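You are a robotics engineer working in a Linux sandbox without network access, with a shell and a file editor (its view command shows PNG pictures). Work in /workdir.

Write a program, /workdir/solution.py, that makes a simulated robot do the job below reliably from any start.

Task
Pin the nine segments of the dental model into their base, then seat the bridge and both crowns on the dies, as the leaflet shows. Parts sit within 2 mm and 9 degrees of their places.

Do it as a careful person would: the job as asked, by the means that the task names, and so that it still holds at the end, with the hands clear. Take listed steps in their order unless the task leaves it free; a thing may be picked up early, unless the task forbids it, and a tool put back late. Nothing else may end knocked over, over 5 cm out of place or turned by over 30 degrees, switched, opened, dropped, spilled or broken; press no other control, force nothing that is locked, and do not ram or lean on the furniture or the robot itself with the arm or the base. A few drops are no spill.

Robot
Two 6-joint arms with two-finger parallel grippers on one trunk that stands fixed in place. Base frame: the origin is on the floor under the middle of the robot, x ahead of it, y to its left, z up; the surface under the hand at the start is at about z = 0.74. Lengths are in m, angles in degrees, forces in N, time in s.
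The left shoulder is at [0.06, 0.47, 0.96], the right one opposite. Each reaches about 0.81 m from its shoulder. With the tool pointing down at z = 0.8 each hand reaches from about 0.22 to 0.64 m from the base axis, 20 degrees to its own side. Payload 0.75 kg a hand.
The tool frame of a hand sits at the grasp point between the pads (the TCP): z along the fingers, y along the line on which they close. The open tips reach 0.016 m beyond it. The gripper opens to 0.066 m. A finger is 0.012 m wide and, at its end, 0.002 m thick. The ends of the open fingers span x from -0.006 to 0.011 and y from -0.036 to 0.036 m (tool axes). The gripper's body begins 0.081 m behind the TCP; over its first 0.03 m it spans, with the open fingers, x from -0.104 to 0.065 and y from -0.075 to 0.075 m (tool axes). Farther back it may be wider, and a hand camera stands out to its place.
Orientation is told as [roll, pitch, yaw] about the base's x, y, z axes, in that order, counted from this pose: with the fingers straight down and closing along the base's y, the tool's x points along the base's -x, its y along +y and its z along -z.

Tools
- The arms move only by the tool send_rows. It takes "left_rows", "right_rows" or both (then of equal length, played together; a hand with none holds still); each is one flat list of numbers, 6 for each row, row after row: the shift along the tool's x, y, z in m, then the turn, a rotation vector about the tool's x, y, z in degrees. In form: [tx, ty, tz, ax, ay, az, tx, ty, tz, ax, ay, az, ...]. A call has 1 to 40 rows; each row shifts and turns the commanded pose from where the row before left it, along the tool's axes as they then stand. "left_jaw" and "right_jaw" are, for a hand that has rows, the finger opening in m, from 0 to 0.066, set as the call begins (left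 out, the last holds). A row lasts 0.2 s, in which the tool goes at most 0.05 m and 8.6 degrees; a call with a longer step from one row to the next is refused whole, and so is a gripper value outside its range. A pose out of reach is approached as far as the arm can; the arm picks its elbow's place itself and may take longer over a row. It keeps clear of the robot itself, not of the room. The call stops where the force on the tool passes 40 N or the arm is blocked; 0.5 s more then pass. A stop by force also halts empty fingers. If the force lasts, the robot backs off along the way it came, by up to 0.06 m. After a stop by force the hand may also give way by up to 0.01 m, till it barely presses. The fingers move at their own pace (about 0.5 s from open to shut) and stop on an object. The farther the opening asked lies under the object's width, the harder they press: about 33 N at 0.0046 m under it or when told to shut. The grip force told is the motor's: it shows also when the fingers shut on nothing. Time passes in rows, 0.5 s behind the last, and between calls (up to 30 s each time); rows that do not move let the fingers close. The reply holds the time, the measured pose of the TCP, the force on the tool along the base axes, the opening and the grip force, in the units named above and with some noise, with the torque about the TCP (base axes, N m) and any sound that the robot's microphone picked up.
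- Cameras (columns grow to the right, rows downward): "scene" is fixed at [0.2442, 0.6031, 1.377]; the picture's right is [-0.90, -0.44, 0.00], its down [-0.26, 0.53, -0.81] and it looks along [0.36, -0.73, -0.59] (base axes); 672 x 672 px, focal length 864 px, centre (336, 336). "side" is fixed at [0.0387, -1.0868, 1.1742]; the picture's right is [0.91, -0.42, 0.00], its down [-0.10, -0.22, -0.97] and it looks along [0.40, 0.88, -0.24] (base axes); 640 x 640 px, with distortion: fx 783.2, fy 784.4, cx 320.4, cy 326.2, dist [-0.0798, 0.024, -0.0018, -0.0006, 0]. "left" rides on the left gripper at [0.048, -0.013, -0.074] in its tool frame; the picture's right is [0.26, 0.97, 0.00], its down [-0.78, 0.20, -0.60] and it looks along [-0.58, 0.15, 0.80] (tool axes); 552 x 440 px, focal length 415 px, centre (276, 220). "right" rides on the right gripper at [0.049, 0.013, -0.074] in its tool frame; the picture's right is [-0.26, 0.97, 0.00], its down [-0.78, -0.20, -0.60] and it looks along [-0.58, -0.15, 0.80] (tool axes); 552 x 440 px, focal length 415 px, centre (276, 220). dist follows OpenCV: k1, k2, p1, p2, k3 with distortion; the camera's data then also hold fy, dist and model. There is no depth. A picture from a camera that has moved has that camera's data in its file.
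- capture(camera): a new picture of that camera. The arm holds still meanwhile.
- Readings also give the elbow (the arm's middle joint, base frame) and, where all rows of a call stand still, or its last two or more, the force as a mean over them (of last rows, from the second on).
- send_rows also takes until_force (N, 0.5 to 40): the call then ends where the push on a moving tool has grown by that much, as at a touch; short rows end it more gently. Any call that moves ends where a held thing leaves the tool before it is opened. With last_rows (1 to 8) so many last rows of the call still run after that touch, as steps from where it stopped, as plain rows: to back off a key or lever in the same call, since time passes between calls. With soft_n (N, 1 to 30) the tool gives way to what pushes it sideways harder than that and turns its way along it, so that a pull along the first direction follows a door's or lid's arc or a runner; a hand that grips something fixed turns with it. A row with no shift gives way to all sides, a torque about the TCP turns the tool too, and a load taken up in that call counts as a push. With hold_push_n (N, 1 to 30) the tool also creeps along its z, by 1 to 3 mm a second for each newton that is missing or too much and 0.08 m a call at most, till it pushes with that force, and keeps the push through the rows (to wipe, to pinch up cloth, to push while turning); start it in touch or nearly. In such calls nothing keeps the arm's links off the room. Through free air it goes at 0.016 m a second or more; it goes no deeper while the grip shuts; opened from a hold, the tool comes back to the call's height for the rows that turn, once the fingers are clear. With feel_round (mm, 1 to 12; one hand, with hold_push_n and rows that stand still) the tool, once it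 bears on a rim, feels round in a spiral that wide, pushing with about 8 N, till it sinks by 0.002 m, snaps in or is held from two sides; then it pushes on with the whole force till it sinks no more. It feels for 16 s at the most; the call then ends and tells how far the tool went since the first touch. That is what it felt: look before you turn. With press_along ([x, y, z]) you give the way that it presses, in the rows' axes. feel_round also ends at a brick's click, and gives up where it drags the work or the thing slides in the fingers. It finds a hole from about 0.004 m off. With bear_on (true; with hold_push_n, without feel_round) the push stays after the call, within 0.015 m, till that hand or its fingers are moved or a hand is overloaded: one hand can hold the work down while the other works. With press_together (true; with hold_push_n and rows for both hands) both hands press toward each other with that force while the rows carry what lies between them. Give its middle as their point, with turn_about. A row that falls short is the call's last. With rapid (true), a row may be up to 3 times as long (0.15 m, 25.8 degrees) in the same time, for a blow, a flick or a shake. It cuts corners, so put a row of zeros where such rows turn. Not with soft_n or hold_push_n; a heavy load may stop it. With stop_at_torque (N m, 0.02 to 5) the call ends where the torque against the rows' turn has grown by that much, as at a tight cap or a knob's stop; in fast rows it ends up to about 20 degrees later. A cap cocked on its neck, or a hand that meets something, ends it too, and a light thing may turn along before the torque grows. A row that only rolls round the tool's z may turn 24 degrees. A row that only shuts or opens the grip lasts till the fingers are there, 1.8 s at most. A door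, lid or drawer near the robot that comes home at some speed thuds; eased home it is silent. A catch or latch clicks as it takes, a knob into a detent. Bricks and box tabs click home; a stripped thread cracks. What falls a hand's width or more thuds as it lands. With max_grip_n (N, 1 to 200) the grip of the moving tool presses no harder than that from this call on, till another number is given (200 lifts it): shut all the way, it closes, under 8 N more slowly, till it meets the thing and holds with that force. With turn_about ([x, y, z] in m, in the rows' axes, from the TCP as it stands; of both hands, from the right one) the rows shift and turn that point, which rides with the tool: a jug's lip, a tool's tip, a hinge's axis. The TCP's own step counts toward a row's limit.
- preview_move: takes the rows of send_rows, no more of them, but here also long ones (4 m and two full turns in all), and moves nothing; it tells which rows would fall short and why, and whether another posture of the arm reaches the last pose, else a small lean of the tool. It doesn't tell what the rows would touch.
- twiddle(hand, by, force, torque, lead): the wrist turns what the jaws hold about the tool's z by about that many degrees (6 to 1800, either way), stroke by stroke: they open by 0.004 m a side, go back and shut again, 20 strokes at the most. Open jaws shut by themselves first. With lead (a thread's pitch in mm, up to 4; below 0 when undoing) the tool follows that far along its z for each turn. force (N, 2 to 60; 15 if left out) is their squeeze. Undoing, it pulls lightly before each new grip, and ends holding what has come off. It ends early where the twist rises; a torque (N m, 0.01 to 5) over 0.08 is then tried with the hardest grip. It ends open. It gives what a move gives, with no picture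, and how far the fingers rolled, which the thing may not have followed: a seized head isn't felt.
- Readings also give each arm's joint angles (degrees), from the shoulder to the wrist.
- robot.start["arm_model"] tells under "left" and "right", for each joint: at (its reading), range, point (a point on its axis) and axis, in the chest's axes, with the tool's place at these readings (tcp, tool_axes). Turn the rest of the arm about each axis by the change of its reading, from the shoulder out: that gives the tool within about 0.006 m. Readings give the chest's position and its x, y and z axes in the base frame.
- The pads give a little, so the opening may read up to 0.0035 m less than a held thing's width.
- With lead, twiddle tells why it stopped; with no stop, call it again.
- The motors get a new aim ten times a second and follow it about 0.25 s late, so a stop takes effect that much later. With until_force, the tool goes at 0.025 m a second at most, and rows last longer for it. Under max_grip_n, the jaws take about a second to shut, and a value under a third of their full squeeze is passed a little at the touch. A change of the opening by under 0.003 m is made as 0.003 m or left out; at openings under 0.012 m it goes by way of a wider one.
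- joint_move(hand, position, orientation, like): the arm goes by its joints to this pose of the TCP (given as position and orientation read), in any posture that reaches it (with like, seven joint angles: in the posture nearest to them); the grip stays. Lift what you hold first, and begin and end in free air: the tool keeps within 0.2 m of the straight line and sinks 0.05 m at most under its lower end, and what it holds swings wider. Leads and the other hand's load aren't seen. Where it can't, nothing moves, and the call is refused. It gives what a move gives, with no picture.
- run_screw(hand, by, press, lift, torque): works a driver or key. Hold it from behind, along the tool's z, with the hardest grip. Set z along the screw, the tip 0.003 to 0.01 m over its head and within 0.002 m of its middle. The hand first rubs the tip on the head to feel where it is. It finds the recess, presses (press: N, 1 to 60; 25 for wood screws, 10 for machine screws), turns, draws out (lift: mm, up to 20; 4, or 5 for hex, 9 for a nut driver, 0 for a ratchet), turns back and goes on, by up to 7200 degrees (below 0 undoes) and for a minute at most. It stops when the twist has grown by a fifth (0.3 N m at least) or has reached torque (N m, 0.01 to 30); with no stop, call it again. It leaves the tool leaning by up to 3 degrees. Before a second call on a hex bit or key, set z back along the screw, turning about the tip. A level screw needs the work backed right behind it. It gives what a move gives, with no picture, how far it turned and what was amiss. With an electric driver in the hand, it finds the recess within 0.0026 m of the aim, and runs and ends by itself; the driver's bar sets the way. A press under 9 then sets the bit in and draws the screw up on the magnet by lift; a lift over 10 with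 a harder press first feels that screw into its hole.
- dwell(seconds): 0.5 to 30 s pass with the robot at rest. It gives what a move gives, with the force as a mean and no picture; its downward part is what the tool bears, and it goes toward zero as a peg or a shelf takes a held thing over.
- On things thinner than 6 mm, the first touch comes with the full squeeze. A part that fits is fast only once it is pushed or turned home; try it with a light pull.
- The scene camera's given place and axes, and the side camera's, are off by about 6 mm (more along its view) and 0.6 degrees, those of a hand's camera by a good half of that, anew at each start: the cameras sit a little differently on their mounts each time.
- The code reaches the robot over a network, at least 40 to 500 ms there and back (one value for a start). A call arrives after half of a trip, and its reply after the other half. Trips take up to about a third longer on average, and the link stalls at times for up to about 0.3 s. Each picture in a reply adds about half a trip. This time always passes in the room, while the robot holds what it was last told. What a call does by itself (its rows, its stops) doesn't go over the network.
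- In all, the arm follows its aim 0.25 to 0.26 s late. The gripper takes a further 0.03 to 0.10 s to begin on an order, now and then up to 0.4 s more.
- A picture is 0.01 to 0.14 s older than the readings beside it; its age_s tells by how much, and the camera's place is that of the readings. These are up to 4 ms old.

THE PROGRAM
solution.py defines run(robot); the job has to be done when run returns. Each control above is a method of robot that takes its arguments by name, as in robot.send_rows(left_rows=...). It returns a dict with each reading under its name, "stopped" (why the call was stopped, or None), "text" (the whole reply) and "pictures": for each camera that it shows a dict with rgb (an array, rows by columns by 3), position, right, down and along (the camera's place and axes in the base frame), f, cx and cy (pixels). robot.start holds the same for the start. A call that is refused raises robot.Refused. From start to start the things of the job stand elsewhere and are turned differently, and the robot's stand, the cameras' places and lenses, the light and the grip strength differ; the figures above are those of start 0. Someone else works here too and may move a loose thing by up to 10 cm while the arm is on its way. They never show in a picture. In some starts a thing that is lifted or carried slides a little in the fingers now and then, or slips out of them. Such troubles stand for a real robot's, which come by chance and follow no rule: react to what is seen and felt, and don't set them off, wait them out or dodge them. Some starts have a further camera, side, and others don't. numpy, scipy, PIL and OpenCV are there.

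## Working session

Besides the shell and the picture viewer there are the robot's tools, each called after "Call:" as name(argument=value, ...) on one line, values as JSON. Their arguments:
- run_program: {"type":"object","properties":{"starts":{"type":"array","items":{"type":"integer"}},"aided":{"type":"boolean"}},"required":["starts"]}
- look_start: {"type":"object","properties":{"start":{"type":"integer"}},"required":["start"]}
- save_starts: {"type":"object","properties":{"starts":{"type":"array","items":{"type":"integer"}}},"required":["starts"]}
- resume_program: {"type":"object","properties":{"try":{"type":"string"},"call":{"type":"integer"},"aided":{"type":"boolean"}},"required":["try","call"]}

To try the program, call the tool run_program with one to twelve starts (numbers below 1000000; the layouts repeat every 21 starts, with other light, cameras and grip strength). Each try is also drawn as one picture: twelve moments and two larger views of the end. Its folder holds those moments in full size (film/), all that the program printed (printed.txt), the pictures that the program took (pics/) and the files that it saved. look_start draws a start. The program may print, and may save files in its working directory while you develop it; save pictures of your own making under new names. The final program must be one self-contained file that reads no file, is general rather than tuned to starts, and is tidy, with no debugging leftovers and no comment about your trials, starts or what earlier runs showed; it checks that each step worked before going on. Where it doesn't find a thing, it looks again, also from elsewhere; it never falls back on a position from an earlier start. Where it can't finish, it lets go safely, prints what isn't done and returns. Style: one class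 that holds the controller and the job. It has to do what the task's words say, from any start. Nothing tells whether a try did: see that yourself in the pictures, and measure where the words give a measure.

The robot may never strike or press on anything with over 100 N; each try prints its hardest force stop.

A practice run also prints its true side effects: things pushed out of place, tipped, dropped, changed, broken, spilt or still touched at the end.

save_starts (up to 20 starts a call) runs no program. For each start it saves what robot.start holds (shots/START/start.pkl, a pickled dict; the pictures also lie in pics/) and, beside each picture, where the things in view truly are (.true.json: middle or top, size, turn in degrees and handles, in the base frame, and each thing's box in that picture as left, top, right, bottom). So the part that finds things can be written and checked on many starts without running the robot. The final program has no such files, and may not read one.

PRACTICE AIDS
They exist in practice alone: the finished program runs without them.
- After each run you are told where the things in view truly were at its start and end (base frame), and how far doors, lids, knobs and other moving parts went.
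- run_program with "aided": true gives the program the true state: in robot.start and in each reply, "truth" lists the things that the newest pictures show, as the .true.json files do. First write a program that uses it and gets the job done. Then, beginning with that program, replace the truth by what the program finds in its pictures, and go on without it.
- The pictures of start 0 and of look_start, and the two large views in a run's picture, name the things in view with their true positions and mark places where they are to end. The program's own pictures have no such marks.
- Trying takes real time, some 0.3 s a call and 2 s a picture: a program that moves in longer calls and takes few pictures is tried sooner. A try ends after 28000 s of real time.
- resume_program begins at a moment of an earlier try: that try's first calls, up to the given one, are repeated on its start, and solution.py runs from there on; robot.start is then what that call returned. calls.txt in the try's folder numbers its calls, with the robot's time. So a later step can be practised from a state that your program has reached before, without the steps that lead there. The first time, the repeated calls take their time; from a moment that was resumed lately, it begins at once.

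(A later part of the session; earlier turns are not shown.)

```bash
cd /workdir && sed -n 1,420p job.py
```

```text
"""Pins the nine segments of a dental model into their base, then seats the bridge and the crowns.

Lengths are in mm and poses are 4 x 4 matrices. One Kalman filter holds the poses of all things together with
the errors of the arms; it is fed by fitting the outlines of solid models to the hand cameras' pictures. While
one hand sets a part, the other watches it from the side.
"""
from itertools import product
from types import SimpleNamespace

import cv2
import numpy as np
from scipy.spatial import ConvexHull
from scipy.spatial.transform import Rotation

# ---------------------------------------------------------------------------------------------------- geometry

UP = np.array([0., 0., 1.])
DOWN = np.diag([-1., 1., -1.])


def pose(rotation=np.eye(3), place=(0, 0, 0)):
    matrix = np.eye(4)
    matrix[:3, :3], matrix[:3, 3] = rotation, place
    return matrix


def rotation_of(vector):
    return cv2.Rodrigues(np.asarray(vector, float))[0]


def vector_of(rotation):
    return Rotation.from_matrix(rotation).as_rotvec()


def at(x, y, z, yaw=0.):
    """An upright pose, turned by yaw degrees."""
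    return pose(rotation_of(UP * np.radians(yaw)), (x, y, z))


def raised(matrix, height):
    return at(0, 0, height) @ matrix


def inverse(matrix):
    return pose(matrix[:3, :3].T, -matrix[:3, :3].T @ matrix[:3, 3])


def put(matrix, points):
    return np.asarray(points) @ matrix[:3, :3].T + matrix[:3, 3]


def step(twist):
    """The pose that a shift and a rotation vector lead to."""
    return pose(rotation_of(twist[3:]), twist[:3])


def gap(start, end):
    """The shift and rotation vector from one pose to another, in the axes of the first."""
    between = inverse(start) @ end
    return np.r_[between[:3, 3], vector_of(between[:3, :3])]


def adjoint(matrix):
    """Carries small twists out of a frame into its parent."""
    rotation = matrix[:3, :3]
    return np.block([[rotation, np.cross(matrix[:3, 3], rotation.T).T], [np.zeros((3, 3)), rotation]])


def aimed(azimuth, tilt):
    """Tool axes with the fingers leaning from straight down toward the azimuth."""
    return rotation_of([0, 0, np.radians(azimuth)]) @ rotation_of([0, -np.radians(tilt), 0]) @ DOWN


def unit(vectors):
    return vectors / (np.linalg.norm(vectors, axis=-1, keepdims=True) + 1e-12)


def spread(shift, turn):
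    """A pose's covariance from its deviations in mm and degrees."""
    return np.diag(np.r_[np.broadcast_to(shift, 3), np.radians(np.broadcast_to(turn, 3))] ** 2)


# -------------------------------------------------------------------------------------------------------- arms

SIDE = {'left': 1, 'right': -1}
OTHER = {'left': 'right', 'right': 'left'}
UPPER_ARM, FOREARM, WRIST = np.hypot(60, 300), 300., 199.7
JOINT_RANGE = np.radians([[-170, 170], [-100, 68], [4, 175], [-170, 170], [3, 124], [-170, 170]])


def shoulder(hand):
    return np.array([60., 470. * SIDE[hand], 960.])


def forward(hand, joints):
    """The tool's pose, the joints' twists and the elbow's place."""
    turning, bending = UP * -SIDE[hand], np.array([0., 1., 0.])
    links = ((0, 0, 0), (0, 0, 0), (60, 0, 300), (0, 0, 0), (0, 0, FOREARM), (0, 0, 0))
    rotation, place, axes, places = np.eye(3), shoulder(hand), [], []
    for link, axis, angle in zip(links, (turning, bending, bending, turning, bending, turning), joints):
        place = place + rotation @ link
        axes.append(rotation @ axis)
        places.append(place)
        rotation = rotation @ rotation_of(axis * angle)
    return pose(rotation, place + WRIST * rotation[:, 2]), np.c_[np.cross(places, axes), axes].T, places[2]


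def reach_left(hand, tool):
    """How much farther the arm could stretch."""
    return UPPER_ARM + FOREARM - np.linalg.norm(put(tool, -WRIST * UP) - shoulder(hand))


def solve_arm(hand, tool):
    """The joint angles for a tool pose, elbow up; None out of reach."""
    wrist = put(tool, -WRIST * UP) - shoulder(hand)
    cosine = (wrist @ wrist - UPPER_ARM ** 2 - FOREARM ** 2) / (2 * UPPER_ARM * FOREARM)
    if abs(cosine) > 0.9995:
        return None
    bend, lean, waist = np.arccos(cosine), np.arctan2(60, 300), np.arctan2(wrist[1], wrist[0])
    upper = (np.arctan2(np.hypot(*wrist[:2]), wrist[2]) - lean
             - np.arctan2(FOREARM * np.sin(bend), UPPER_ARM + FOREARM * cosine))
    rest = (rotation_of(UP * waist) @ rotation_of([0, upper + bend + lean, 0])).T @ tool[:3, :3]
    sign = -SIDE[hand]
    joints = np.array([sign * waist, upper, bend + lean, sign * np.arctan2(rest[1, 2], rest[0, 2]),
                       np.arccos(np.clip(rest[2, 2], -1, 1)), sign * np.arctan2(rest[2, 1], -rest[2, 0])])
    return joints if np.all((joints > JOINT_RANGE[:, 0]) & (joints < JOINT_RANGE[:, 1])) else None


def tool_from(position, orientation):
    return pose(Rotation.from_euler('xyz', orientation, degrees=True).as_matrix() @ DOWN, np.array(position) * 1e3)


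def read_joints(reply, hand):
    """The joint angles that agree best with all readings of an arm."""
    joints = np.radians(np.delete(reply[hand + '_joint angles'], 2))
    read = tool_from(reply[hand + '_position'], reply[hand + '_orientation'])
    tool, twists, elbow = forward(hand, joints)
    weights = np.r_[1, 1, 1, np.full(3, np.degrees(1))]
    rows = np.vstack([weights[:, None] * adjoint(inverse(tool)) @ twists, np.degrees(np.eye(6)),
                      (adjoint(at(*-elbow)) @ twists)[:3] * [1, 1, 0, 0, 0, 0]])
    misses = np.r_[weights * gap(tool, read), np.zeros(6), np.array(reply[hand + '_elbow']) * 1e3 - elbow]
    return joints + np.linalg.lstsq(rows, misses, rcond=None)[0]


# ------------------------------------------------------------------------------------------------ solid models

# What sets a colour off from the pale bench, as weights of red, green and blue.
TINT = {'pale': (0, 0, 0), 'dark': (-1 / 3, -1 / 3, -1 / 3), 'tan': (.5, .5, -1), 'red': (1, -.7, -.3),
        'green': (-.7, .8, -.4), 'blue': (-.6, -.5, .8), 'purple': (.3, -1, .5), 'gold': (.4, .3, -1)}


def box(xs, ys, zs):
    return np.array(list(product(xs, ys, zs)), float)


def rings(x, y, levels, oval=1., turn=0., corners=10):
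    """Corners of a round body with the given (height, radius) levels."""
    angles = (np.arange(corners) + .5) * 2 * np.pi / corners
    points = [(r * np.cos(a), r * oval * np.sin(a), z) for z, r in levels for a in angles]
    return put(at(x, y, 0, -np.degrees(turn)), points)


def slab(half_outline, levels):
    """Corners of a plate that is symmetric about its x axis, with the given (height, inset) levels."""
    outline = np.vstack([half_outline, np.array(half_outline)[::-1] * [1, -1]])
    normals = unit(np.roll(outline, -1, 0) - outline)[:, ::-1] * [1, -1]
    before = np.roll(normals, 1, 0)
    outward = (normals + before) / (1 + (normals * before).sum(1))[:, None]
    return np.vstack([np.c_[outline - inset * outward, np.full(len(outline), z)] for z, inset in levels])


def model(pieces, spacing=.6):
    """A body made of convex (corners, colour) pieces, with points along all their edges."""
    solids, samples = [], []
    for index, (corners, colour) in enumerate(pieces):
        hull = ConvexHull(corners)
        centre = corners.mean(0)
        radius = np.linalg.norm(corners - centre, axis=1).max()
        solids.append(SimpleNamespace(planes=np.unique(hull.equations.round(5), axis=0), corners=corners,
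                                      centre=centre, radius=radius, tint=TINT[colour]))
        for face, side in product(range(len(hull.simplices)), range(3)):
            normal, next_normal = hull.equations[[face, hull.neighbors[face, side]], :3]
            if face < hull.neighbors[face, side] and normal @ next_normal < .9999:
                start, end = corners[np.delete(hull.simplices[face], side)]
                count = int(np.linalg.norm(end - start) / (spacing * max(1., radius / 25))) + 1
                samples += [np.r_[start + (end - start) * (i + .5) / count, (end - start) / count,
                                  normal, next_normal, index] for i in range(count)]
    points, runs, normals, next_normals, owners = np.split(np.array(samples), [3, 6, 9, 12], axis=1)
    return SimpleNamespace(solids=solids, points=points, runs=runs, normals=normals, next_normals=next_normals,
                           owners=owners[:, 0].astype(int))


def entry(planes, origins, rays):
    """How far along each ray a convex solid begins; infinite where the ray's line misses it."""
    rates = rays @ planes[:, :3].T + 1e-9
    crossings = -(origins @ planes[:, :3].T + planes[:, 3]) / rates
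    near = np.where(rates < 0, crossings, -np.inf).max(-1)
    return np.where(near < np.where(rates > 0, crossings, np.inf).min(-1), near, np.inf)


def clearance(bodies, points):
    """The least distance (or a little less) from the points to the (pose, model) bodies."""
    return min((put(inverse(place), points) @ solid.planes[:, :3].T + solid.planes[:, 3]).max(1).min()
               for place, shape in bodies for solid in shape.solids)


# A segment's x runs along the arch, its y toward the tongue, and z = 0 is its sole. Its gum is a profile swept
# through (x, y, turn) stations; teeth are (x, y, half length, half width, height, turn); a die has
# (x, y, stump radius, collar radius); the first pin is the thick one.
GUM = np.array([(-6.78, 0), (6.78, 0), (-6.78, 10.17), (6.78, 10.17), (-4.69, 14.14), (4.69, 14.14)])
TOOTH = ((0, .81), (.35, 1.01), (.66, 1.), (.95, .76), (1., .59))
SHOULDER, STUMP_TOP = 15.06, 19.8
CROSS_PINS = ((0, -3.54), (0, 3.54))
SEGMENTS = {
    'front teeth segment': dict(
        seat=(-23.14, -2.76, -75.61), stand='left stand', slot=(-16.27, 2.81), pins=((-12.28, 3.62), (13.25, 2.42)),
        stations=((-14.8, 6.8, 1.04), (-10.67, 1.17, .61), (-5.56, -1.93, .3), (0, -3, .01), (5.44, -2.14, -.26),
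                  (10.87, .37, -.55), (16.52, 4.8, -.75)),
        teeth=((-12.98, 4.48, 3.39, 2.72, 8.62, .89), (-7.59, -.57, 4.48, 2.81, 9.25, .53),
               (.46, -2.68, 4.43, 2.9, 9.16, -.02), (7.65, -.96, 3.38, 2.83, 8.55, -.41),
               (13.65, 2.64, 3.95, 3.7, 9.22, -.69))),
    'canine segment': dict(
        seat=(-17.12, 15.62, -142.87), stand='left stand', slot=(30.16, 0), pins=CROSS_PINS,
        stations=((-3.53, 0, .08), (3.53, 0, -.1)), teeth=((0, .11, 3.91, 3.73, 9.17, 0),)),
    'purple die': dict(
        seat=(-10.8, -19.38, -27.36), stand='right stand', slot=(-35.9, 0), pins=CROSS_PINS,
        stations=((-3.62, 0, .08), (3.62, 0, -.07)), die=(-.13, 0, 2., 3.6)),
    'premolar segment': dict(
        seat=(-7.09, 20.92, -156.76), stand='right stand', slot=(-71.38, 0), pins=((-3.51, -.1), (3.45, -.13)),
        stations=((-7.45, 0, .1), (0, -.37, -.02), (7.45, 0, -.13)),
        teeth=((-3.99, .08, 3.93, 4.65, 8.19, .04), (3.7, .1, 3.91, 4.59, 8.4, -.05))),
    'bare ridge segment': dict(
        seat=(-3.8, -22.41, -19.94), stand='right stand', slot=(71.19, 0), pins=CROSS_PINS,
        stations=((-3.5, 0, .04), (3.5, 0, -.05))),
    'blue die': dict(
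        seat=(5.49, 25.11, -168.21), stand='right stand', slot=(37.76, 0), pins=CROSS_PINS,
        stations=((-5.43, 0, .06), (5.43, 0, -.07)), die=(0, .16, 3.45, 5.23)),
    'red die': dict(
        seat=(5.21, -25.02, -12.48), stand='left stand', slot=(-64.4, 0), pins=CROSS_PINS,
        stations=((-5.33, 0, .06), (5.33, 0, -.06)), die=(0, .13, 3.42, 5.07)),
    'green die': dict(
        seat=(17.55, 26.8, -175.86), stand='left stand', slot=(64.41, 0), pins=CROSS_PINS,
        stations=((-6.25, 0, .06), (6.25, 0, -.06)), die=(.93, .12, 3.38, 5.07)),
    'back molar segment': dict(
        seat=(18.69, -26.8, -3.93), stand='right stand', slot=(0, 0), pins=((-3.81, .03), (3.96, .03)),
        stations=((-7.88, 0, .07), (0, -.22, 0), (7.88, 0, -.07)), teeth=((-2.45, .13, 5.49, 5.56, 7.82, 0),)),
}
CROWN = ((0, 4.6), (2.8, 5.1), (5.3, 5.05), (7.6, 3.9), (8, 3.))


def segment(name, seat, stand, slot, pins, stations, teeth=(), die=None):
    sections = [np.c_[x + GUM[:, 0] * np.sin(a), y + GUM[:, 0] * np.cos(a), GUM[:, 1]] for x, y, a in stations]
    pieces = [(np.vstack(pair), 'tan') for pair in zip(sections, sections[1:])]
    pieces += [(rings(*pins[0], ((0, 1.25), (-7, 1.25), (-11, .3))), 'tan'),
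               (rings(*pins[1], ((0, .85), (-6, .85), (-9, .25))), 'tan')]
    for x, y, length, width, height, turn in teeth:
        pieces.append((rings(x, y, [(14.14 + z * height, r * length) for z, r in TOOTH], width / length, turn), 'tan'))
    holds = [(x, y, 15.2) for x, y, *_ in teeth] or [(0, 0, 7.5)]
    if len(teeth) > 2:
        holds.append(np.mean([holds[0], holds[-1]], 0))
    if die:
        x, y, stump, collar = die
        pieces += [(rings(x, y, ((14, .8 * collar), (SHOULDER, collar)), corners=12), 'tan'),
                   (rings(x, y, ((SHOULDER, stump), (STUMP_TOP, stump - .46)), corners=16), name.split()[0])]
        holds = [(x, y, 15.8)]
    return SimpleNamespace(shape=model(pieces), support=stand, slot=at(*slot, 0), seat=at(*seat[:2], 0, seat[2]),
                           hand=stand.split()[0], holds=holds, depth=11., pins=pins)


def stump_place(die):
    return put(at(*SEGMENTS[die]['seat'][:2], 0, SEGMENTS[die]['seat'][2]), (*SEGMENTS[die]['die'][:2], SHOULDER))


def crown(die, colour, slot):
    return SimpleNamespace(shape=model([(rings(0, 0, CROWN, corners=16), colour)]), support='tile', hand='right',
                           slot=at(slot, 0, 0), seat=at(*stump_place(die), SEGMENTS[die]['seat'][2]),
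                           holds=[(0, 0, 1.8)], depth=STUMP_TOP - SHOULDER, pins=())


def bridge():
    small, big = stump_place('purple die'), stump_place('red die')
    yaw = np.degrees(np.arctan2(*(big - small)[1::-1]))
    units = ((-9.2, .72), (-1.6, .7), (7.8, 1.))
    pieces = [(rings(x, 0, [(z, r * size) for z, r in CROWN], corners=16), 'dark') for x, size in units]
    return SimpleNamespace(shape=model(pieces), support='tile', hand='right', slot=at(0, 0, 0, 90),
                           seat=at(*big, yaw) @ at(-7.8, 0, 0), holds=[(x, 0, 1.8) for x, _ in units],
                           depth=STUMP_TOP - SHOULDER, pins=())


# The parts in the leaflet's order.
PARTS = {name: segment(name, **sizes) for name, sizes in SEGMENTS.items()}
PARTS.update({'silver bridge': bridge(), 'gold crown': crown('blue die', 'gold', -45),
              'white crown': crown('green die', 'pale', 45)})

BENCH = 740.
BLOCK = ((37.6, 32), (28.3, 40.5), (12.6, 40.3), (-24.4, 29.4), (-39.1, 13.8))
RIM = ((41.5, 34.3), (29.9, 44.5), (12.2, 44.3), (-26.7, 33.1), (-43.1, 15.5))
HOLES = [(rings(*put(part.seat, (*pin, 0))[:2], ((-.2, radius), (.03, radius)), corners=12), 'dark')
         for part in PARTS.values() for pin, radius in zip(part.pins, (1.42, 1.02))]
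STAND = model([(slab(((90, 22.5), (88.5, 24), (-88.5, 24), (-90, 22.5)), ((0, .5), (-.8, 0), (-22, 0))), 'dark')])
TILE = model([(slab(((65, 23), (64, 24), (-64, 24), (-65, 23)), ((0, .4), (-.6, 0), (-6, 0))), 'dark')])
BASE = model([(slab(RIM, ((-13.7, 1.15), (-15, 0), (-19.7, .5))), 'blue'),
              (slab(BLOCK, ((0, 0), (-13.7, -.25))), 'pale')] + HOLES)

# What carries the parts: its model, the height of its top, the hand that looks for it and how it may be turned.
SUPPORTS = {
    'base': SimpleNamespace(shape=BASE, top=BENCH + 43.7, hand='right', yaws=range(-12, 13, 6)),
    'left stand': SimpleNamespace(shape=STAND, top=BENCH + 22, hand='left', yaws=range(-150, -29, 6)),
    'right stand': SimpleNamespace(shape=STAND, top=BENCH + 22, hand='right', yaws=range(-150, -29, 6)),
    'tile': SimpleNamespace(shape=TILE, top=BENCH + 6, hand='right', yaws=range(-150, -29, 6)),
}
SHAPES = {name: thing.shape for name, thing in {**SUPPORTS, **PARTS}.items()}

# The hand in tool axes; a finger's y counts from its pad. With the tool leaning, NIB is the fingers' lowest spot.
FINGER_ROOT = box((-15.2, 16.25), (3.85, 19.05), (-22,))
FINGERTIP = np.vstack([box((-1.25, 8.7), (0, 1.6), (16.55,)), FINGER_ROOT])
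FINGER_BACK = np.vstack([FINGER_ROOT, box((-32, 32), (2, 42), (-81,))])
FINGERS = {sign: model([(piece * [1, sign, 1], 'dark') for piece in (FINGERTIP, FINGER_BACK)]) for sign in (1, -1)}
PALM = model([(piece, 'dark') for piece in (
    box((-107, -20), (-24, 24), (-135, -81)), box((-32, 32), (-75, 75), (-118, -81)),
    box((-35, 35), (-35, 35), (-240, -118)), box((30, 68), (-32, 32), (-100, -65)))], spacing=4)
NIB = np.array([8., 0., 16.5])


def fingers(tool, opening):
    return [(tool @ at(0, sign * opening / 2, 0), shape) for sign, shape in FINGERS.items()]


def whole_hand(tool, opening):
    return fingers(tool, opening) + [(tool, PALM)]


def cloud(bodies, every=1):
    return np.vstack([put(place, shape.points[::every]) for place, shape in bodies])


def overlap(bodies, points, margin):
    """How far the (pose, model) bodies must rise to be clear of the points and of the bench."""
    rise = -np.inf
    for place, shape in bodies:
        local = put(inverse(place), points)
        for solid in shape.solids:
            rise = max(rise, BENCH + margin - put(place, solid.corners)[:, 2].min(),
                       -entry(solid.planes - [0, 0, 0, margin], local, place[2, :3]).min(initial=np.inf))
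    return rise


def pinch(points, tool):
    """Where the pads would meet a part: (middle along y, width, skew of the line between the two in degrees)."""
    x, y, z = put(inverse(tool), points).T
    back = 16.55 - z
    between = (back > 0) & (x > -1.25 - .362 * back) & (x < 8.7 + .196 * back)
    if between.sum() < 6:
        return 0., 0., 90.
    sides = []
    for sign in (1, -1):
        out = (sign * y - .1 * back)[between]
        weights = np.exp((out - out.max()) / .2)
        sides.append(np.r_[weights @ np.c_[x, z][between] / weights.sum(), sign * out.max()])
    width = sides[0][2] - sides[1][2]
    return (sides[0][2] + sides[1][2]) / 2, width, np.degrees(np.arctan2(np.hypot(*(sides[0] - sides[1])[:2]), width))


# ---------------------------------------------------------------------------------------------------- pictures

def project(picture, points):
    """Pixels of points in the camera's axes."""
    return points[..., :2] / np.maximum(points[..., 2:], 1.) * picture.focal + picture.centre


def rays_through(picture, pixels):
    return unit(np.c_[(pixels - picture.centre) / picture.focal, np.ones(len(pixels))])


def colours_at(image, pixels):
    pixels = pixels.astype(np.float32)
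    return cv2.remap(image, pixels[..., 0], pixels[..., 1], cv2.INTER_LINEAR, borderMode=cv2.BORDER_REPLICATE)


def in_view(picture, pixels, border=4):
    return np.all((pixels > border) & (pixels < picture.size - 1 - border), axis=-1)


def cast(bodies, origin, rays):
    """For each ray the first (body, piece) that it meets, (-1, -1) for none, and that piece's tint."""
    depths, hits, tints = np.full(len(rays), np.inf), np.full((len(rays), 2), -1), np.zeros((len(rays), 3))
    for number, (place, shape) in enumerate(bodies):
        start, directions = put(inverse(place), origin), rays @ place[:3, :3]
        for index, solid in enumerate(shape.solids):
            toward = solid.centre - start
            near = np.flatnonzero(toward @ toward - np.maximum(directions @ toward, 0) ** 2 < solid.radius ** 2)
            if len(near):
                found = entry(solid.planes, start, directions[near])
                first = (found > 0) & (found < depths[near])
                depths[near[first]], hits[near[first]], tints[near[first]] = found[first], (number, index), solid.tint
    return hits, tints


def find_edges(picture, pixels, normals, tints, reach):
    """How far along each normal the tint falls off most steeply, and by how much."""
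    steps = np.arange(-reach - 2, reach + 2.1, .5)
    levels = (colours_at(picture.image, pixels[:, None] + normals[:, None] * steps[:, None]) * tints[:, None]).sum(2)
    falls = (levels[:, :-4] + levels[:, 1:-3] - levels[:, 3:-1] - levels[:, 4:]) / 2
    best = np.clip(np.argmax(falls * np.exp(-.5 * (steps[2:-2] / (reach + 1)) ** 2), 1), 1, falls.shape[1] - 2)
    before, peak, after = (falls[np.arange(len(best)), best + i] for i in (-1, 0, 1))
    return steps[best + 2] + .5 * np.clip(.5 * (before - after) / np.minimum(before - 2 * peak + after, -1e-6), -1, 1), peak


# ----------------------------------------------------------------------------------------------------- the job

FRAMES = [hand + kind for hand in SIDE for kind in ('', ' joints', ' camera')] + list(SHAPES)
SLOT = {name: slice(6 * i, 6 * i + 6) for i, name in enumerate(FRAMES)}
SWAY = spread(1., .3)
CRUISE = BENCH + 88


class DentalJob:
    """The controller of both arms and the job that it does."""

    def __init__(self, robot):
```

```bash
cd /workdir && sed -n 420,1000p job.py
```

```text
    def __init__(self, robot):
        self.robot = robot
        self.reply = robot.start
        self.random = np.random.default_rng(0)
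        self.joints = {hand: read_joints(robot.start, hand) for hand in SIDE}
        self.offsets = {hand: np.zeros(6) for hand in SIDE}
        self.parent, self.local = {}, {}
        self.covariance = np.zeros((6 * len(FRAMES),) * 2)
        self.command, self.friction, self.friction_doubt = {}, {}, {}
        self.done = []
        for hand in SIDE:
            picture = robot.start['pictures'][hand]
            left, _, right = np.linalg.svd(np.array([picture['right'], picture['down'], picture['along']]).T)
            camera = pose(left @ right, np.array(picture['position']) * 1e3)
            self.assume(hand, None, np.eye(4), SWAY)
            self.assume(hand + ' camera', hand, inverse(forward(hand, self.joints[hand])[0]) @ camera, spread(3, .2))
            self.covariance[SLOT[hand + ' joints'], SLOT[hand + ' joints']] = np.diag(np.radians([1.5, 1, 1, 3, 3, 1.5]) ** 2)
            self.friction[hand] = np.radians([[0, -1.3, -.2, 0, -.2, 0], [.25, .8, .3, .2, .2, .2]]).T
            self.friction_doubt[hand] = np.radians(1) ** 2 * np.array([np.diag([.3, .15]) ** 2] * 6)

    # ------------------------------------------------------------------------------------ where things are

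    def assume(self, name, parent, place, covariance):
        """Forgets what was known of a frame and puts it at a place in its parent."""
        self.parent[name], self.local[name] = parent, place
        self.covariance[SLOT[name]] = self.covariance[:, SLOT[name]] = 0
        self.loosen(name, covariance)

    def loosen(self, name, covariance):
        self.covariance[SLOT[name], SLOT[name]] += covariance

    def world(self, name):
        if name in SIDE:
            return forward(name, self.joints[name] + self.offsets[name])[0] @ self.local[name]
        return self.world(self.parent[name]) @ self.local[name] if self.parent[name] else self.local[name]

    def twists(self, name):
        """How each error of the estimate would move a frame."""
        twists = self.twists(self.parent[name]) if self.parent[name] else np.zeros((6, len(self.covariance)))
        twists[:, SLOT[name]] = adjoint(self.world(name))
        if name in SIDE:
            twists[:, SLOT[name + ' joints']] = forward(name, self.joints[name] + self.offsets[name])[1]
        return twists

    def relative_twists(self, name, viewer):
        return adjoint(inverse(self.world(name))) @ (self.twists(name) - self.twists(viewer))

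    def hand_over(self, name, parent):
        """From now on the part moves with another parent."""
        change = np.eye(len(self.covariance))
        change[SLOT[name]] = self.relative_twists(name, parent)
        self.covariance = change @ self.covariance @ change.T
        self.parent[name], self.local[name] = parent, inverse(self.world(parent)) @ self.world(name)

    def snapshot(self):
        return dict(self.parent), dict(self.local), dict(self.offsets), self.covariance.copy()

    def restore(self, snapshot, correction=None):
        self.parent, self.local, self.offsets, self.covariance = (kept.copy() for kept in snapshot)
        if correction is not None:
            self.local = {name: place @ step(correction[SLOT[name]]) for name, place in self.local.items()}
            self.offsets = {hand: old + correction[SLOT[hand + ' joints']] for hand, old in self.offsets.items()}

    def opening(self, hand):
        return self.reply[hand + '_grip_width'] * 1e3

    def things(self, without=()):
        """(pose, model) of all things that stand somewhere."""
        return [(self.world(name), shape) for name, shape in SHAPES.items()
                if name in self.local and self.parent[name] not in SIDE and name not in without]

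    # ---------------------------------------------------------------------------------------------- seeing

    def capture(self, hand):
        shot = self.robot.capture(camera=hand)['pictures'][hand]
        self.loosen(hand, spread(.1, .06))
        return SimpleNamespace(hand=hand, camera=hand + ' camera', image=shot['rgb'].astype(np.float32), focal=shot['f'],
                               centre=np.array([shot['cx'], shot['cy']]) - .5, size=np.array(shot['rgb'].shape[1::-1]))

    def outline(self, picture, names):
        """Points where the named things' outlines should show in the picture, and the change of colour there."""
        scene = [(name, self.world(name), shape) for name, shape in SHAPES.items() if name in self.local]
        for hand in SIDE:
            body = fingers if hand == picture.hand else whole_hand
            scene += [(hand, *piece) for piece in body(self.world(hand), self.opening(hand))]
        camera = self.world(picture.camera)
        found = []
        for number, (name, place, shape) in enumerate(scene):
            if name in names:
                view = inverse(camera) @ place
                points, turn = put(view, shape.points), view[:3, :3].T
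                facing = [(points * (normals @ turn)).sum(1) < 0 for normals in (shape.normals, shape.next_normals)]
                rim = (facing[0] != facing[1]) & (points[:, 2] > 30) & in_view(picture, project(picture, points))
                if name in SIDE:
                    rim &= shape.points[:, 2] > -20
                points, runs = points[rim], shape.runs[rim] @ turn
                across = np.cross(points, runs)
                across *= np.sign((across * ((shape.normals + shape.next_normals)[rim] @ turn)).sum(1))[:, None]
                lengths = np.linalg.norm(project(picture, points + runs) - project(picture, points), axis=1)
                found.append(np.c_[points, across, lengths, np.full(len(points), number), shape.owners[rim]])
        found = np.vstack(found)
        points, across, owners = found[:, :3], found[:, 3:6], found[:, 7:].astype(int)
        across = across / (np.linalg.norm(across[:, :2], axis=1, keepdims=True) + 1e-9)
        pixels, normals = project(picture, points), across[:, :2]
        probes = np.vstack([pixels + normals * out for out in (-2.5, -.4, 2.)])
        hits, tints = cast([body[1:] for body in scene], camera[:3, 3], rays_through(picture, probes) @ camera[:3, :3].T)
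        hits, tints = hits.reshape(3, -1, 2), tints.reshape(3, -1, 3)
        hiding = np.array([name in SIDE and name not in names for name, _, _ in scene] + [False])
        change = tints[1] - tints[2]
        keep = (hits[1] == owners).all(1) & ~hiding[hits[..., 0]].any(0) & change.any(1)
        points, across = points[keep], across[keep]
        slopes = picture.focal / points[:, 2:] * across @ camera[:3, :3].T
        return SimpleNamespace(
            names=np.array([name for name, _, _ in scene])[owners[keep, 0]], points=put(camera, points),
            pixels=pixels[keep], normals=normals[keep], weights=np.minimum(found[keep, 6] / 2, 1),
            tints=(change[keep] / np.abs(change[keep]).sum(1, keepdims=True) ** .5).astype(np.float32),
            slopes=np.c_[slopes, np.cross(put(camera, points), slopes)])

    def search(self, names, pictures):
        """A correction that brings the first named thing, with those on it, near its outline in the pictures."""
        place = self.world(names[0])
        twists = self.relative_twists(names[0], pictures[0].camera)
        root = np.linalg.cholesky(twists @ self.covariance @ twists.T + spread(.01, .01))
        views, stiffness = [], np.zeros((6, 6))
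        for picture in pictures:
            outline = self.outline(picture, names)
            if len(outline.points):
                some = self.random.choice(len(outline.points), 160, p=outline.weights / outline.weights.sum())
                to_camera, points = inverse(self.world(picture.camera)), outline.points[some]
                pixels = outline.pixels[some]
                moves = np.array([project(picture, put(to_camera, points + twist[:3] + np.cross(twist[3:], points))) - pixels
                                  for twist in (adjoint(place) @ root).T * .01]) / .01
                views.append((picture, pixels, outline.normals[some], outline.tints[some], moves.astype(np.float32)))
                stiffness += np.einsum('ink,jnk->ij', moves, moves) / 160 / len(pictures)
        widest = np.sqrt(np.linalg.eigvalsh(stiffness)[-1])
        guesses = self.random.standard_normal((int(np.clip(400 * widest, 600, 9000)), 6)) * 1.5
        guesses[0] = 0
        for radius in (7, 5, 3.5, 2.5, 2, 1.5, 1.5)[0 if widest > 8 else 2:]:
            scores = -.004 * (guesses ** 2).sum(1)
            for picture, pixels, normals, tints, moves in views:
                image = cv2.GaussianBlur(picture.image, (0, 0), radius / 2.5)
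                moved = pixels + np.tensordot(guesses, moves, 1)
                inner, outer = (colours_at(image, moved + normals * out) for out in (-radius, radius))
                contrast = np.einsum('gnc,nc->gn', inner - outer, tints) / ((inner + outer) @ np.full(3, 1 / 6, np.float32) + 25)
                scores += (np.tanh(contrast / .3).clip(-.3) * in_view(picture, moved, 0)).mean(1) / len(views)
            best = guesses[np.argsort(-scores)[:40]]
            scatter = np.linalg.cholesky(np.linalg.inv(2 * np.eye(6) + stiffness / (.4 * radius) ** 2))
            guesses = np.vstack([best, np.repeat(best, 20, 0) + self.random.standard_normal((800, 6)) @ scatter.T])
        return self.covariance @ twists.T @ np.linalg.solve(root.T, best[0])

    def observe(self, name, *pictures, least=.5):
        """Fits a thing, and the parts on it, to the pictures. Returns the share of the outline that was found;
        with less than the least share the estimate stays as it was and 0 is returned."""
        names = [name] + [part for part in PARTS if self.parent.get(part) == name]
        before = self.snapshot()
        correction = self.search(names if name not in SIDE else [pictures[0].camera, name], pictures) if name not in SIDE else np.zeros(len(self.covariance))
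        for reach in (4, 3, 2, 2, 2) if name not in SIDE else (24, 16, 12, 8, 5, 3, 2, 2):
            self.restore(before, correction)
            information, pull = np.zeros_like(self.covariance), np.zeros(len(self.covariance))
            found = total = 0.
            for picture in pictures:
                outline = self.outline(picture, names)
                if not len(outline.points):
                    continue
                misses, falls = find_edges(picture, outline.pixels, outline.normals, outline.tints, reach)
                weights = outline.weights * (falls > 10) / (1 + (misses / (.3 * reach + .1)) ** 2) ** 2 / .5 ** 2
                picture.marks = outline, misses, falls
                found += outline.weights @ ((falls > 10) & (np.abs(misses) < 1))
                total += outline.weights.sum()
                for each in set(outline.names):
                    mine = outline.names == each
                    rows = outline.slopes[mine] @ (self.twists(each) - self.twists(picture.camera))
                    # Blur and tint may swell or shift an outline as a whole, which tells nothing of its pose.
                    bias = np.c_[np.ones(mine.sum()), outline.normals[mine]]
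                    weighted = weights[mine, None] * bias
                    weighing = weights[mine] * rows.T - rows.T @ weighted @ np.linalg.solve(
                        bias.T @ weighted + np.diag([.3, .15, .15]) ** 0 * np.diag(1 / np.array([.3, .15, .15]) ** 2), weighted.T)
                    information += weighing @ rows
                    pull += weighing @ (misses[mine] + rows @ correction)
            covariance = np.linalg.solve(np.eye(len(pull)) + self.covariance @ information, self.covariance)
            correction = covariance @ pull
        self.share = found / max(total, 1e-6), total
        if found < max(least * total, 10):
            self.restore(before)
            return 0.
        self.restore(before, correction)
        self.covariance = (covariance + covariance.T) / 2
        return found / total

    def likely_places(self, name, picture):
        """Where a support's footprint shows best in the picture, laid flat on the bench."""
        support, cell = SUPPORTS[name], 2.5
        solid = support.shape.solids[0]
        x, y = np.meshgrid(np.arange(240, 800, cell), np.arange(-500, 500, cell), indexing='ij')
        camera = self.world(picture.camera)
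        points = np.dstack([x, y, np.full(x.shape, support.top + solid.corners[:, 2].mean())])
        pixels = project(picture, put(inverse(camera), points))
        rays = unit(points.reshape(-1, 3) - camera[:3, 3])
        hits, _ = cast(fingers(self.world(picture.hand), self.opening(picture.hand)), camera[:3, 3], rays)
        seen = cv2.erode((in_view(picture, pixels) & (hits[:, 0] < 0).reshape(x.shape)).astype(np.float32), np.ones((5, 5)))
        flat = colours_at(cv2.GaussianBlur(picture.image, (0, 0), .8), pixels)
        level = flat @ np.float32(solid.tint) / (flat.mean(2) + 80)
        around = cv2.blur(level * seen, (13, 13)) / (cv2.blur(seen, (13, 13)) + 1e-3)
        level = np.tanh((level - around) / .08) * seen
        scores = []
        for yaw in support.yaws:
            kernel = np.zeros((91, 91), np.float32)
            corners = put(at(0, 0, 0, yaw), solid.corners)[:, 1::-1] / cell + 45
            cv2.fillConvexPoly(kernel, cv2.convexHull(corners.round().astype(np.int32)), 1)
            scores.append(cv2.filter2D(level.astype(np.float32), -1, kernel - cv2.blur(kernel, (9, 9))))
        best, turned = np.max(scores, 0), np.argmax(scores, 0)
        if name != 'base':
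            best[y * SIDE[support.hand] < -40] = 0
        for _ in range(5):
            spot = np.unravel_index(best.argmax(), best.shape)
            best[np.hypot(x - x[spot], y - y[spot]) < 25] = 0
            yield at(x[spot], y[spot], support.top, support.yaws[turned[spot]])

    def spot(self, name, picture):
        """Looks for a support all over the picture."""
        before, fits = self.snapshot(), []
        for place in list(self.likely_places(name, picture)):
            self.restore(before)
            if name not in self.local:
                for part_name, part in PARTS.items():
                    if part.support == name:
                        self.assume(part_name, name, part.slot, spread((.2, .2, .1), (.5, .5, 1)))
            self.assume(name, None, place, spread((25, 25, .5), (.1, .1, 5)))
            # The place was taken from this picture, so it shares the camera's error.
            twists = self.relative_twists(name, picture.camera)
            sight = unit(put(inverse(place), self.world(picture.camera)[:3, 3]))
            rows = np.vstack([np.cross(sight, np.eye(3)) @ twists[:3], twists[5] * 100])
            gain = self.covariance @ rows.T @ np.linalg.inv(rows @ self.covariance @ rows.T + 5 ** 2 * np.eye(4))
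            self.covariance -= gain @ rows @ self.covariance
            share = self.observe(name, picture, least=.6)
< truncated lines 236-295 >
...d, tool), start)
        self.command_joints(hand, command)
        self.learn_friction(hand, start, ways, .1)

    def stroke(self, hand, tool, back):
        """Comes to a pose from a pose nearby, so that every joint slides into its place."""
        goal = self.joints_for(hand, tool)
        away = self.joints_for(hand, back) - goal
        least = np.radians([.25, .4, .4, .4, .4, .4])
        away = np.where(np.abs(away) > least, away, np.where(away > -least / 3, least, -least))
        self.command_joints(hand, self.lead(hand, goal + away, self.joints[hand])[0])
        self.move(hand, tool)

    def advance(self, hand, shift):
        """Goes on from where the last move ended, with the joints still leaning on their friction."""
        tool = self.world(hand)
        change = self.joints_for(hand, at(*shift) @ tool) - self.joints_for(hand, tool)
        self.command_joints(hand, solve_arm(hand, self.command[hand]) + change)

    def send(self, hand, rows, opening=None, **options):
        if opening is not None:
            options[hand + '_jaw'] = opening / 1e3
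        for first in range(0, len(rows), 40):
            self.note(self.robot.send_rows(**{hand + '_rows': np.ravel(rows[first:first + 40]).tolist()}, **options))
            if self.reply['stopped']:
                print('STOPPED', self.reply['stopped'])
                self.command_joints(hand, self.lead(hand, self.joints[hand], self.joints[hand])[0])
                return False
        return True

    def set_jaws(self, hand, opening, rows=3, **options):
        return self.send(hand, np.zeros((rows, 6)), opening, **options)

    def glide(self, hand, *tools, pace=35., opening=None):
        """Goes through the poses in rows, the wrist in straight lines."""
        rows, start = [], self.joints[hand]
        for tool in tools:
            goal = self.joints_for(hand, tool)
            command, ways = self.lead(hand, goal, start)
            first, last = (place @ at(0, 0, -WRIST) for place in (self.command[hand], forward(hand, command)[0]))
            twist = gap(first, last)
            distance = np.linalg.norm(gap(self.command[hand], last @ at(0, 0, WRIST))[:3])
            count = int(max(distance / pace, np.degrees(np.linalg.norm(twist[3:])) / 7)) + 1
            for i in range(count):
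                row = gap(self.command[hand], first @ step(twist * (i + 1) / count) @ at(0, 0, WRIST))
                shift, turn = row[:3].round(1), np.degrees(row[3:]).round(2)
                self.command[hand] = self.command[hand] @ step(np.r_[shift, np.radians(turn)])
                rows.append(np.r_[shift / 1e3, turn])
            rows.append(np.zeros(6))
            before, start = start, goal
        if self.send(hand, rows, opening):
            self.learn_friction(hand, before, ways, .2)

    def travel(self, hand, tool, opening=None):
        """Goes to a pose over the top of everything on the bench."""
        def high(place):
            return raised(place, max(0., CRUISE + self.hanging(hand) - put(place, NIB)[2]))
        start = self.world(hand)
        stops = [high(start)] * int(high(start)[2, 3] > start[2, 3] + 8) + [high(tool)] * int(high(tool)[2, 3] > tool[2, 3] + 8)
        self.glide(hand, *stops, tool, opening=opening)

    def hanging(self, hand):
        """How far a held part reaches below the fingers."""
        held = [(self.world(name), SHAPES[name]) for name in PARTS if self.parent.get(name) == hand]
        return put(self.world(hand), NIB)[2] - cloud(held)[:, 2].min() - 6 if held else 0.

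    # -------------------------------------------------------------------------------------------- planning

    def looking_at(self, hand, target, azimuth, tilt, distance, low=8.):
        """The tool pose that shows the target a little beyond the middle of the picture, clear of the fingers."""
        ahead = put(self.local[hand + ' camera'], distance * np.array([0, -np.sin(np.radians(low)), np.cos(np.radians(low))]))
        tools = [pose(rotation, target - rotation @ ahead) for rotation in (aimed(azimuth, lean) for lean in range(tilt, 46, 3))]
        return next((tool for tool in tools if reach_left(hand, tool) > 25), tools[-1])

    def strain(self, hand, tools):
        """A cost that rises toward the ends of the arm's reach and the wrist's straight posture."""
        cost = 0.
        for tool in tools:
            joints = solve_arm(hand, tool) if reach_left(hand, tool) > 3 else None
            if joints is None or joints[2] - self.offsets[hand][2] < np.radians(18):
                return np.inf
            cost = max(cost, 60 / reach_left(hand, tool) + max(0., 25 - np.degrees(joints[4])) / 4)
        return cost

    def plan_grip(self, name):
        """The best way to hold a part for both taking and setting it."""
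        part, hand = PARTS[name], PARTS[name].hand
        source, seat = self.world(name), self.world('base') @ part.seat
        options = []
        for azimuth, tilt in product(range(0, 360, 5), range(25, 61, 5)):
            rotation = aimed(azimuth, tilt)
            for hold in part.holds:
                grip = pose(rotation, hold - rotation @ NIB)
                if min(reach_left(hand, place @ grip) for place in (source, seat)) < 3:
                    break
                cost = self.strain(hand, [raised(place @ grip, z) for place in (source, seat) for z in (0, 55)])
                options.append((cost + abs(tilt - 32) / 12 + np.hypot(*hold[:2]) / 10, grip))
        points = cloud(self.things(without=[name]), 2)
        best = SimpleNamespace(cost=np.inf)
        for cost, grip in sorted(options, key=lambda option: option[0]):
            if cost >= best.cost:
                break
            middle, width, skew = pinch(part.shape.points, grip)
            cost += max(skew, pinch(part.shape.points, raised(grip, -.7))[2], 8) / 4
            if cost >= best.cost or width < 2:
                continue
            grip = grip @ at(0, middle, 0)
            wide, loose = width + 15, max(width + 4, 12)
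            near = points[np.linalg.norm(points - seat[:3, 3], axis=1) < 50]
            release = max(overlap(fingers(seat @ grip, opening), near, .4) for opening in (width, (width + loose) / 2, loose))
            cost += max(release - 1, 0) * 6 / part.depth
            if (cost < best.cost and overlap(fingers(source @ grip, wide), points, .5) < 0
                    and all(overlap([(place @ grip, PALM)], points, 6) < 0 for place in (source, seat))):
                best = SimpleNamespace(cost=cost, grip=grip, width=width, wide=wide, loose=loose, release=max(release, 0.), skew=skew)
        if best.cost == np.inf:
            raise RuntimeError(f'there is no way to hold the {name}')
        return best

    def plan_watch(self, name, tool):
        """A pose for the free hand from which it sees the part go into its seat."""
        part, hand = PARTS[name], OTHER[PARTS[name].hand]
        seat = self.world('base') @ part.seat
        target = put(seat, (0, 0, 8))
        worker = [body for z in (0, 45) for body in whole_hand(raised(tool, z), 20)]
        worker_points, points = cloud(worker, 6), cloud(self.things(), 6)
        first_sight = unit(put(tool @ self.local[part.hand + ' camera'], (0, 0, 0)) - target)
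        marks = put(raised(seat, part.depth / 2), part.shape.points[part.shape.points[:, 2] >= 0][::25])
        screens = self.things() + whole_hand(raised(tool, part.depth / 2), 8) + [(raised(seat, part.depth / 2), part.shape)]
        options = []
        for azimuth, tilt, distance in product(range(20, 81, 15), (5, 18, 30), (190, 230, 280)):
            watch = self.looking_at(hand, target, -SIDE[hand] * azimuth, tilt, distance)
            eye = put(watch @ self.local[hand + ' camera'], (0, 0, 0))
            options.append((distance / 100 + self.strain(hand, [watch]) / 4 + 4 * (unit(eye - target) @ first_sight) ** 2, watch, eye))
        best = np.inf, None
        for cost, watch, eye in sorted(options, key=lambda option: option[0]):
            if cost >= best[0]:
                break
            body = whole_hand(watch, 66)
            if clearance(body, worker_points) > 22 and overlap(body, points, 18) < 0:
                cost += 4 * np.mean(cast(screens, eye, unit(marks - eye))[0][:, 0] != len(screens) - 1)
                best = min(best, (cost, watch), key=lambda option: option[0])
        if best[1] is None:
            raise RuntimeError(f'there is no place from which to watch the {name}')
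        return best[1]

    # --------------------------------------------------------------------------------------------- the work

    def lookout(self, hand, number=0):
        """Poses high over a hand's side of the bench."""
        x, y, azimuth = ((500, 210, -5), (520, 90, 25), (450, 300, -20), (600, 200, 15))[number]
        return self.looking_at(hand, np.array([x, y * SIDE[hand], BENCH]), -SIDE[hand] * azimuth, -5, 420, low=3)

    def find(self, name, hand=None, first=0):
        """Looks for a support from one lookout after another."""
        hand = hand or SUPPORTS[name].hand
        for number in np.roll(range(4), -first):
            self.travel(hand, self.lookout(hand, number), 66)
            if self.spot(name, self.capture(hand)):
                return
        raise RuntimeError(f'the {name} is not to be seen')

    def prepare(self):
        """Calibrates the hand cameras on the fingers and the arms on the base, and finds all things."""
        for hand in SIDE:
            self.command_joints(hand, self.lead(hand, self.joints_for(hand, self.lookout(hand)), self.joints[hand])[0])
            self.set_jaws(hand, 30)
            if not self.observe(hand, self.capture(hand)):
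                raise RuntimeError(f'the {hand} camera does not show the fingers')
        self.find('base', first=1)
        for hand in ('right', 'left'):
            for azimuth, tilt, distance in ((35, 5, 260), (70, 25, 170), (20, 22, 170)):
                self.travel(hand, self.looking_at(hand, self.world('base')[:3, 3], -SIDE[hand] * azimuth, tilt, distance), 66)
                self.observe('base', self.capture(hand))
            for name, support in SUPPORTS.items():
                if name != 'base' and support.hand == hand:
                    self.find(name)

    def take(self, name):
        """Picks a part from its support. Returns the grip's plan."""
        hand, support = PARTS[name].hand, self.parent[name]
        plan = self.plan_grip(name)
        self.loosen(support, spread((1.5, 1.5, 0), (0, 0, 1)))
        self.travel(hand, raised(self.world(name) @ plan.grip, 30) @ at(0, 0, -25), 50)
        if not self.observe(support, self.capture(hand)):
            raise RuntimeError(f'the {support} is not where it was')
        plan = self.plan_grip(name)
        self.glide(hand, raised(self.world(name) @ plan.grip, 16), opening=plan.wide)
        self.observe(support, self.capture(hand))
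        for _ in range(5):
            goal = self.world(name) @ plan.grip
            self.stroke(hand, goal, raised(goal, 10))
            self.observe(support, self.capture(hand))
            miss = put(inverse(self.world(name)) @ self.world(hand), NIB) - put(plan.grip, NIB)
            print('   grip miss', miss)
            if np.linalg.norm(miss * [1, 1, 1.3]) < .9:
                break
        self.set_jaws(hand, 0, rows=6, max_grip_n=18)
        print('   width', self.opening(hand), plan.width)
        self.hand_over(name, hand)
        self.loosen(name, spread(.7, 3))
        start = self.world(hand)
        self.glide(hand, raised(start, 2), raised(start, PARTS[name].depth + 4), raised(start, 30), pace=5)
        if not self.observe(name, self.capture(hand)):
            raise RuntimeError(f'the {name} is not in the hand')
        return plan

    def look_at_seat(self, name):
        """Measures a part and the base with both cameras. Returns the part's twist from its seat."""
        pictures = [self.capture(hand) for hand in (PARTS[name].hand, OTHER[PARTS[name].hand])]
        self.observe('base', pictures[1])
        self.observe('base', pictures[0])
        self.observe(name, *pictures)
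        miss = gap(self.world('base') @ PARTS[name].seat, self.world(name))
        print('   at seat', miss[:3], np.degrees(miss[3:]))
        return miss

    def tool_over_seat(self, name, height, aside=0.):
        """The tool pose that holds a part over its seat, a little away from the part before it."""
        part = PARTS[name]
        away = -np.sign(part.seat[1, 3]) * aside * (0 < len(self.done) < len(SEGMENTS))
        return self.world('base') @ part.seat @ at(away, 0, height) @ inverse(self.local[name])

    def set_down(self, name, plan):
        part, hand = PARTS[name], PARTS[name].hand
        self.travel(OTHER[hand], self.plan_watch(name, self.tool_over_seat(name, 0)), 66)
        self.travel(hand, self.tool_over_seat(name, part.depth + 18, 3))
        self.loosen(name, spread(.3, 1.5))
        self.look_at_seat(name)
        hover = part.depth + 2
        for _ in range(5):
            self.stroke(hand, self.tool_over_seat(name, hover, .4), self.tool_over_seat(name, hover + 10, 1.5))
            self.loosen(name, spread(.15, .7))
            self.look_at_seat(name)
            miss = gap(self.tool_over_seat(name, hover, .4) @ self.local[name], self.world(name))
            if np.hypot(*put(step(miss), (0, 0, -part.depth * bool(part.pins)))[:2]) < .7:
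                break
        height = gap(self.world('base') @ part.seat, self.world(name))[2]
        self.advance(hand, UP * (max(plan.release, .5) - height))
        self.loosen(name, spread(.7, 3))
        self.look_at_seat(name)
        self.set_jaws(hand, plan.loose)
        self.hand_over(name, 'base')
        start = self.world(hand)
        self.glide(hand, raised(start, 2), raised(start, 14), raised(start, 30), pace=6)
        self.assume(name, 'base', part.seat, spread((.7, .7, 3), 3))
        pictures = [self.capture(each) for each in (hand, OTHER[hand])]
        for picture in pictures:
            self.parent[name] = None
            kept, self.local[name] = self.local[name], self.world('base') @ self.local[name]
            self.observe('base', picture)
            self.parent[name], self.local[name] = 'base', kept
        self.assume(name, 'base', part.seat, spread((.7, .7, 3), 3))
        share = self.observe(name, *pictures)
        miss = gap(part.seat, self.local[name])
        print('   SEATED', name, share, miss[:3], np.degrees(miss[3:]))
        self.assume(name, 'base', part.seat, spread(.15, .5))
        self.done.append(name)

    def run(self):
        self.prepare()
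        for name in PARTS:
            idle = OTHER[PARTS[name].hand]
            if np.linalg.norm(self.world(idle)[:2, 3] - self.world('base')[:2, 3]) < 80:
                self.travel(idle, self.lookout(idle), 66)
            self.set_down(name, self.take(name))


def run(robot):
    DentalJob(robot).run()
```

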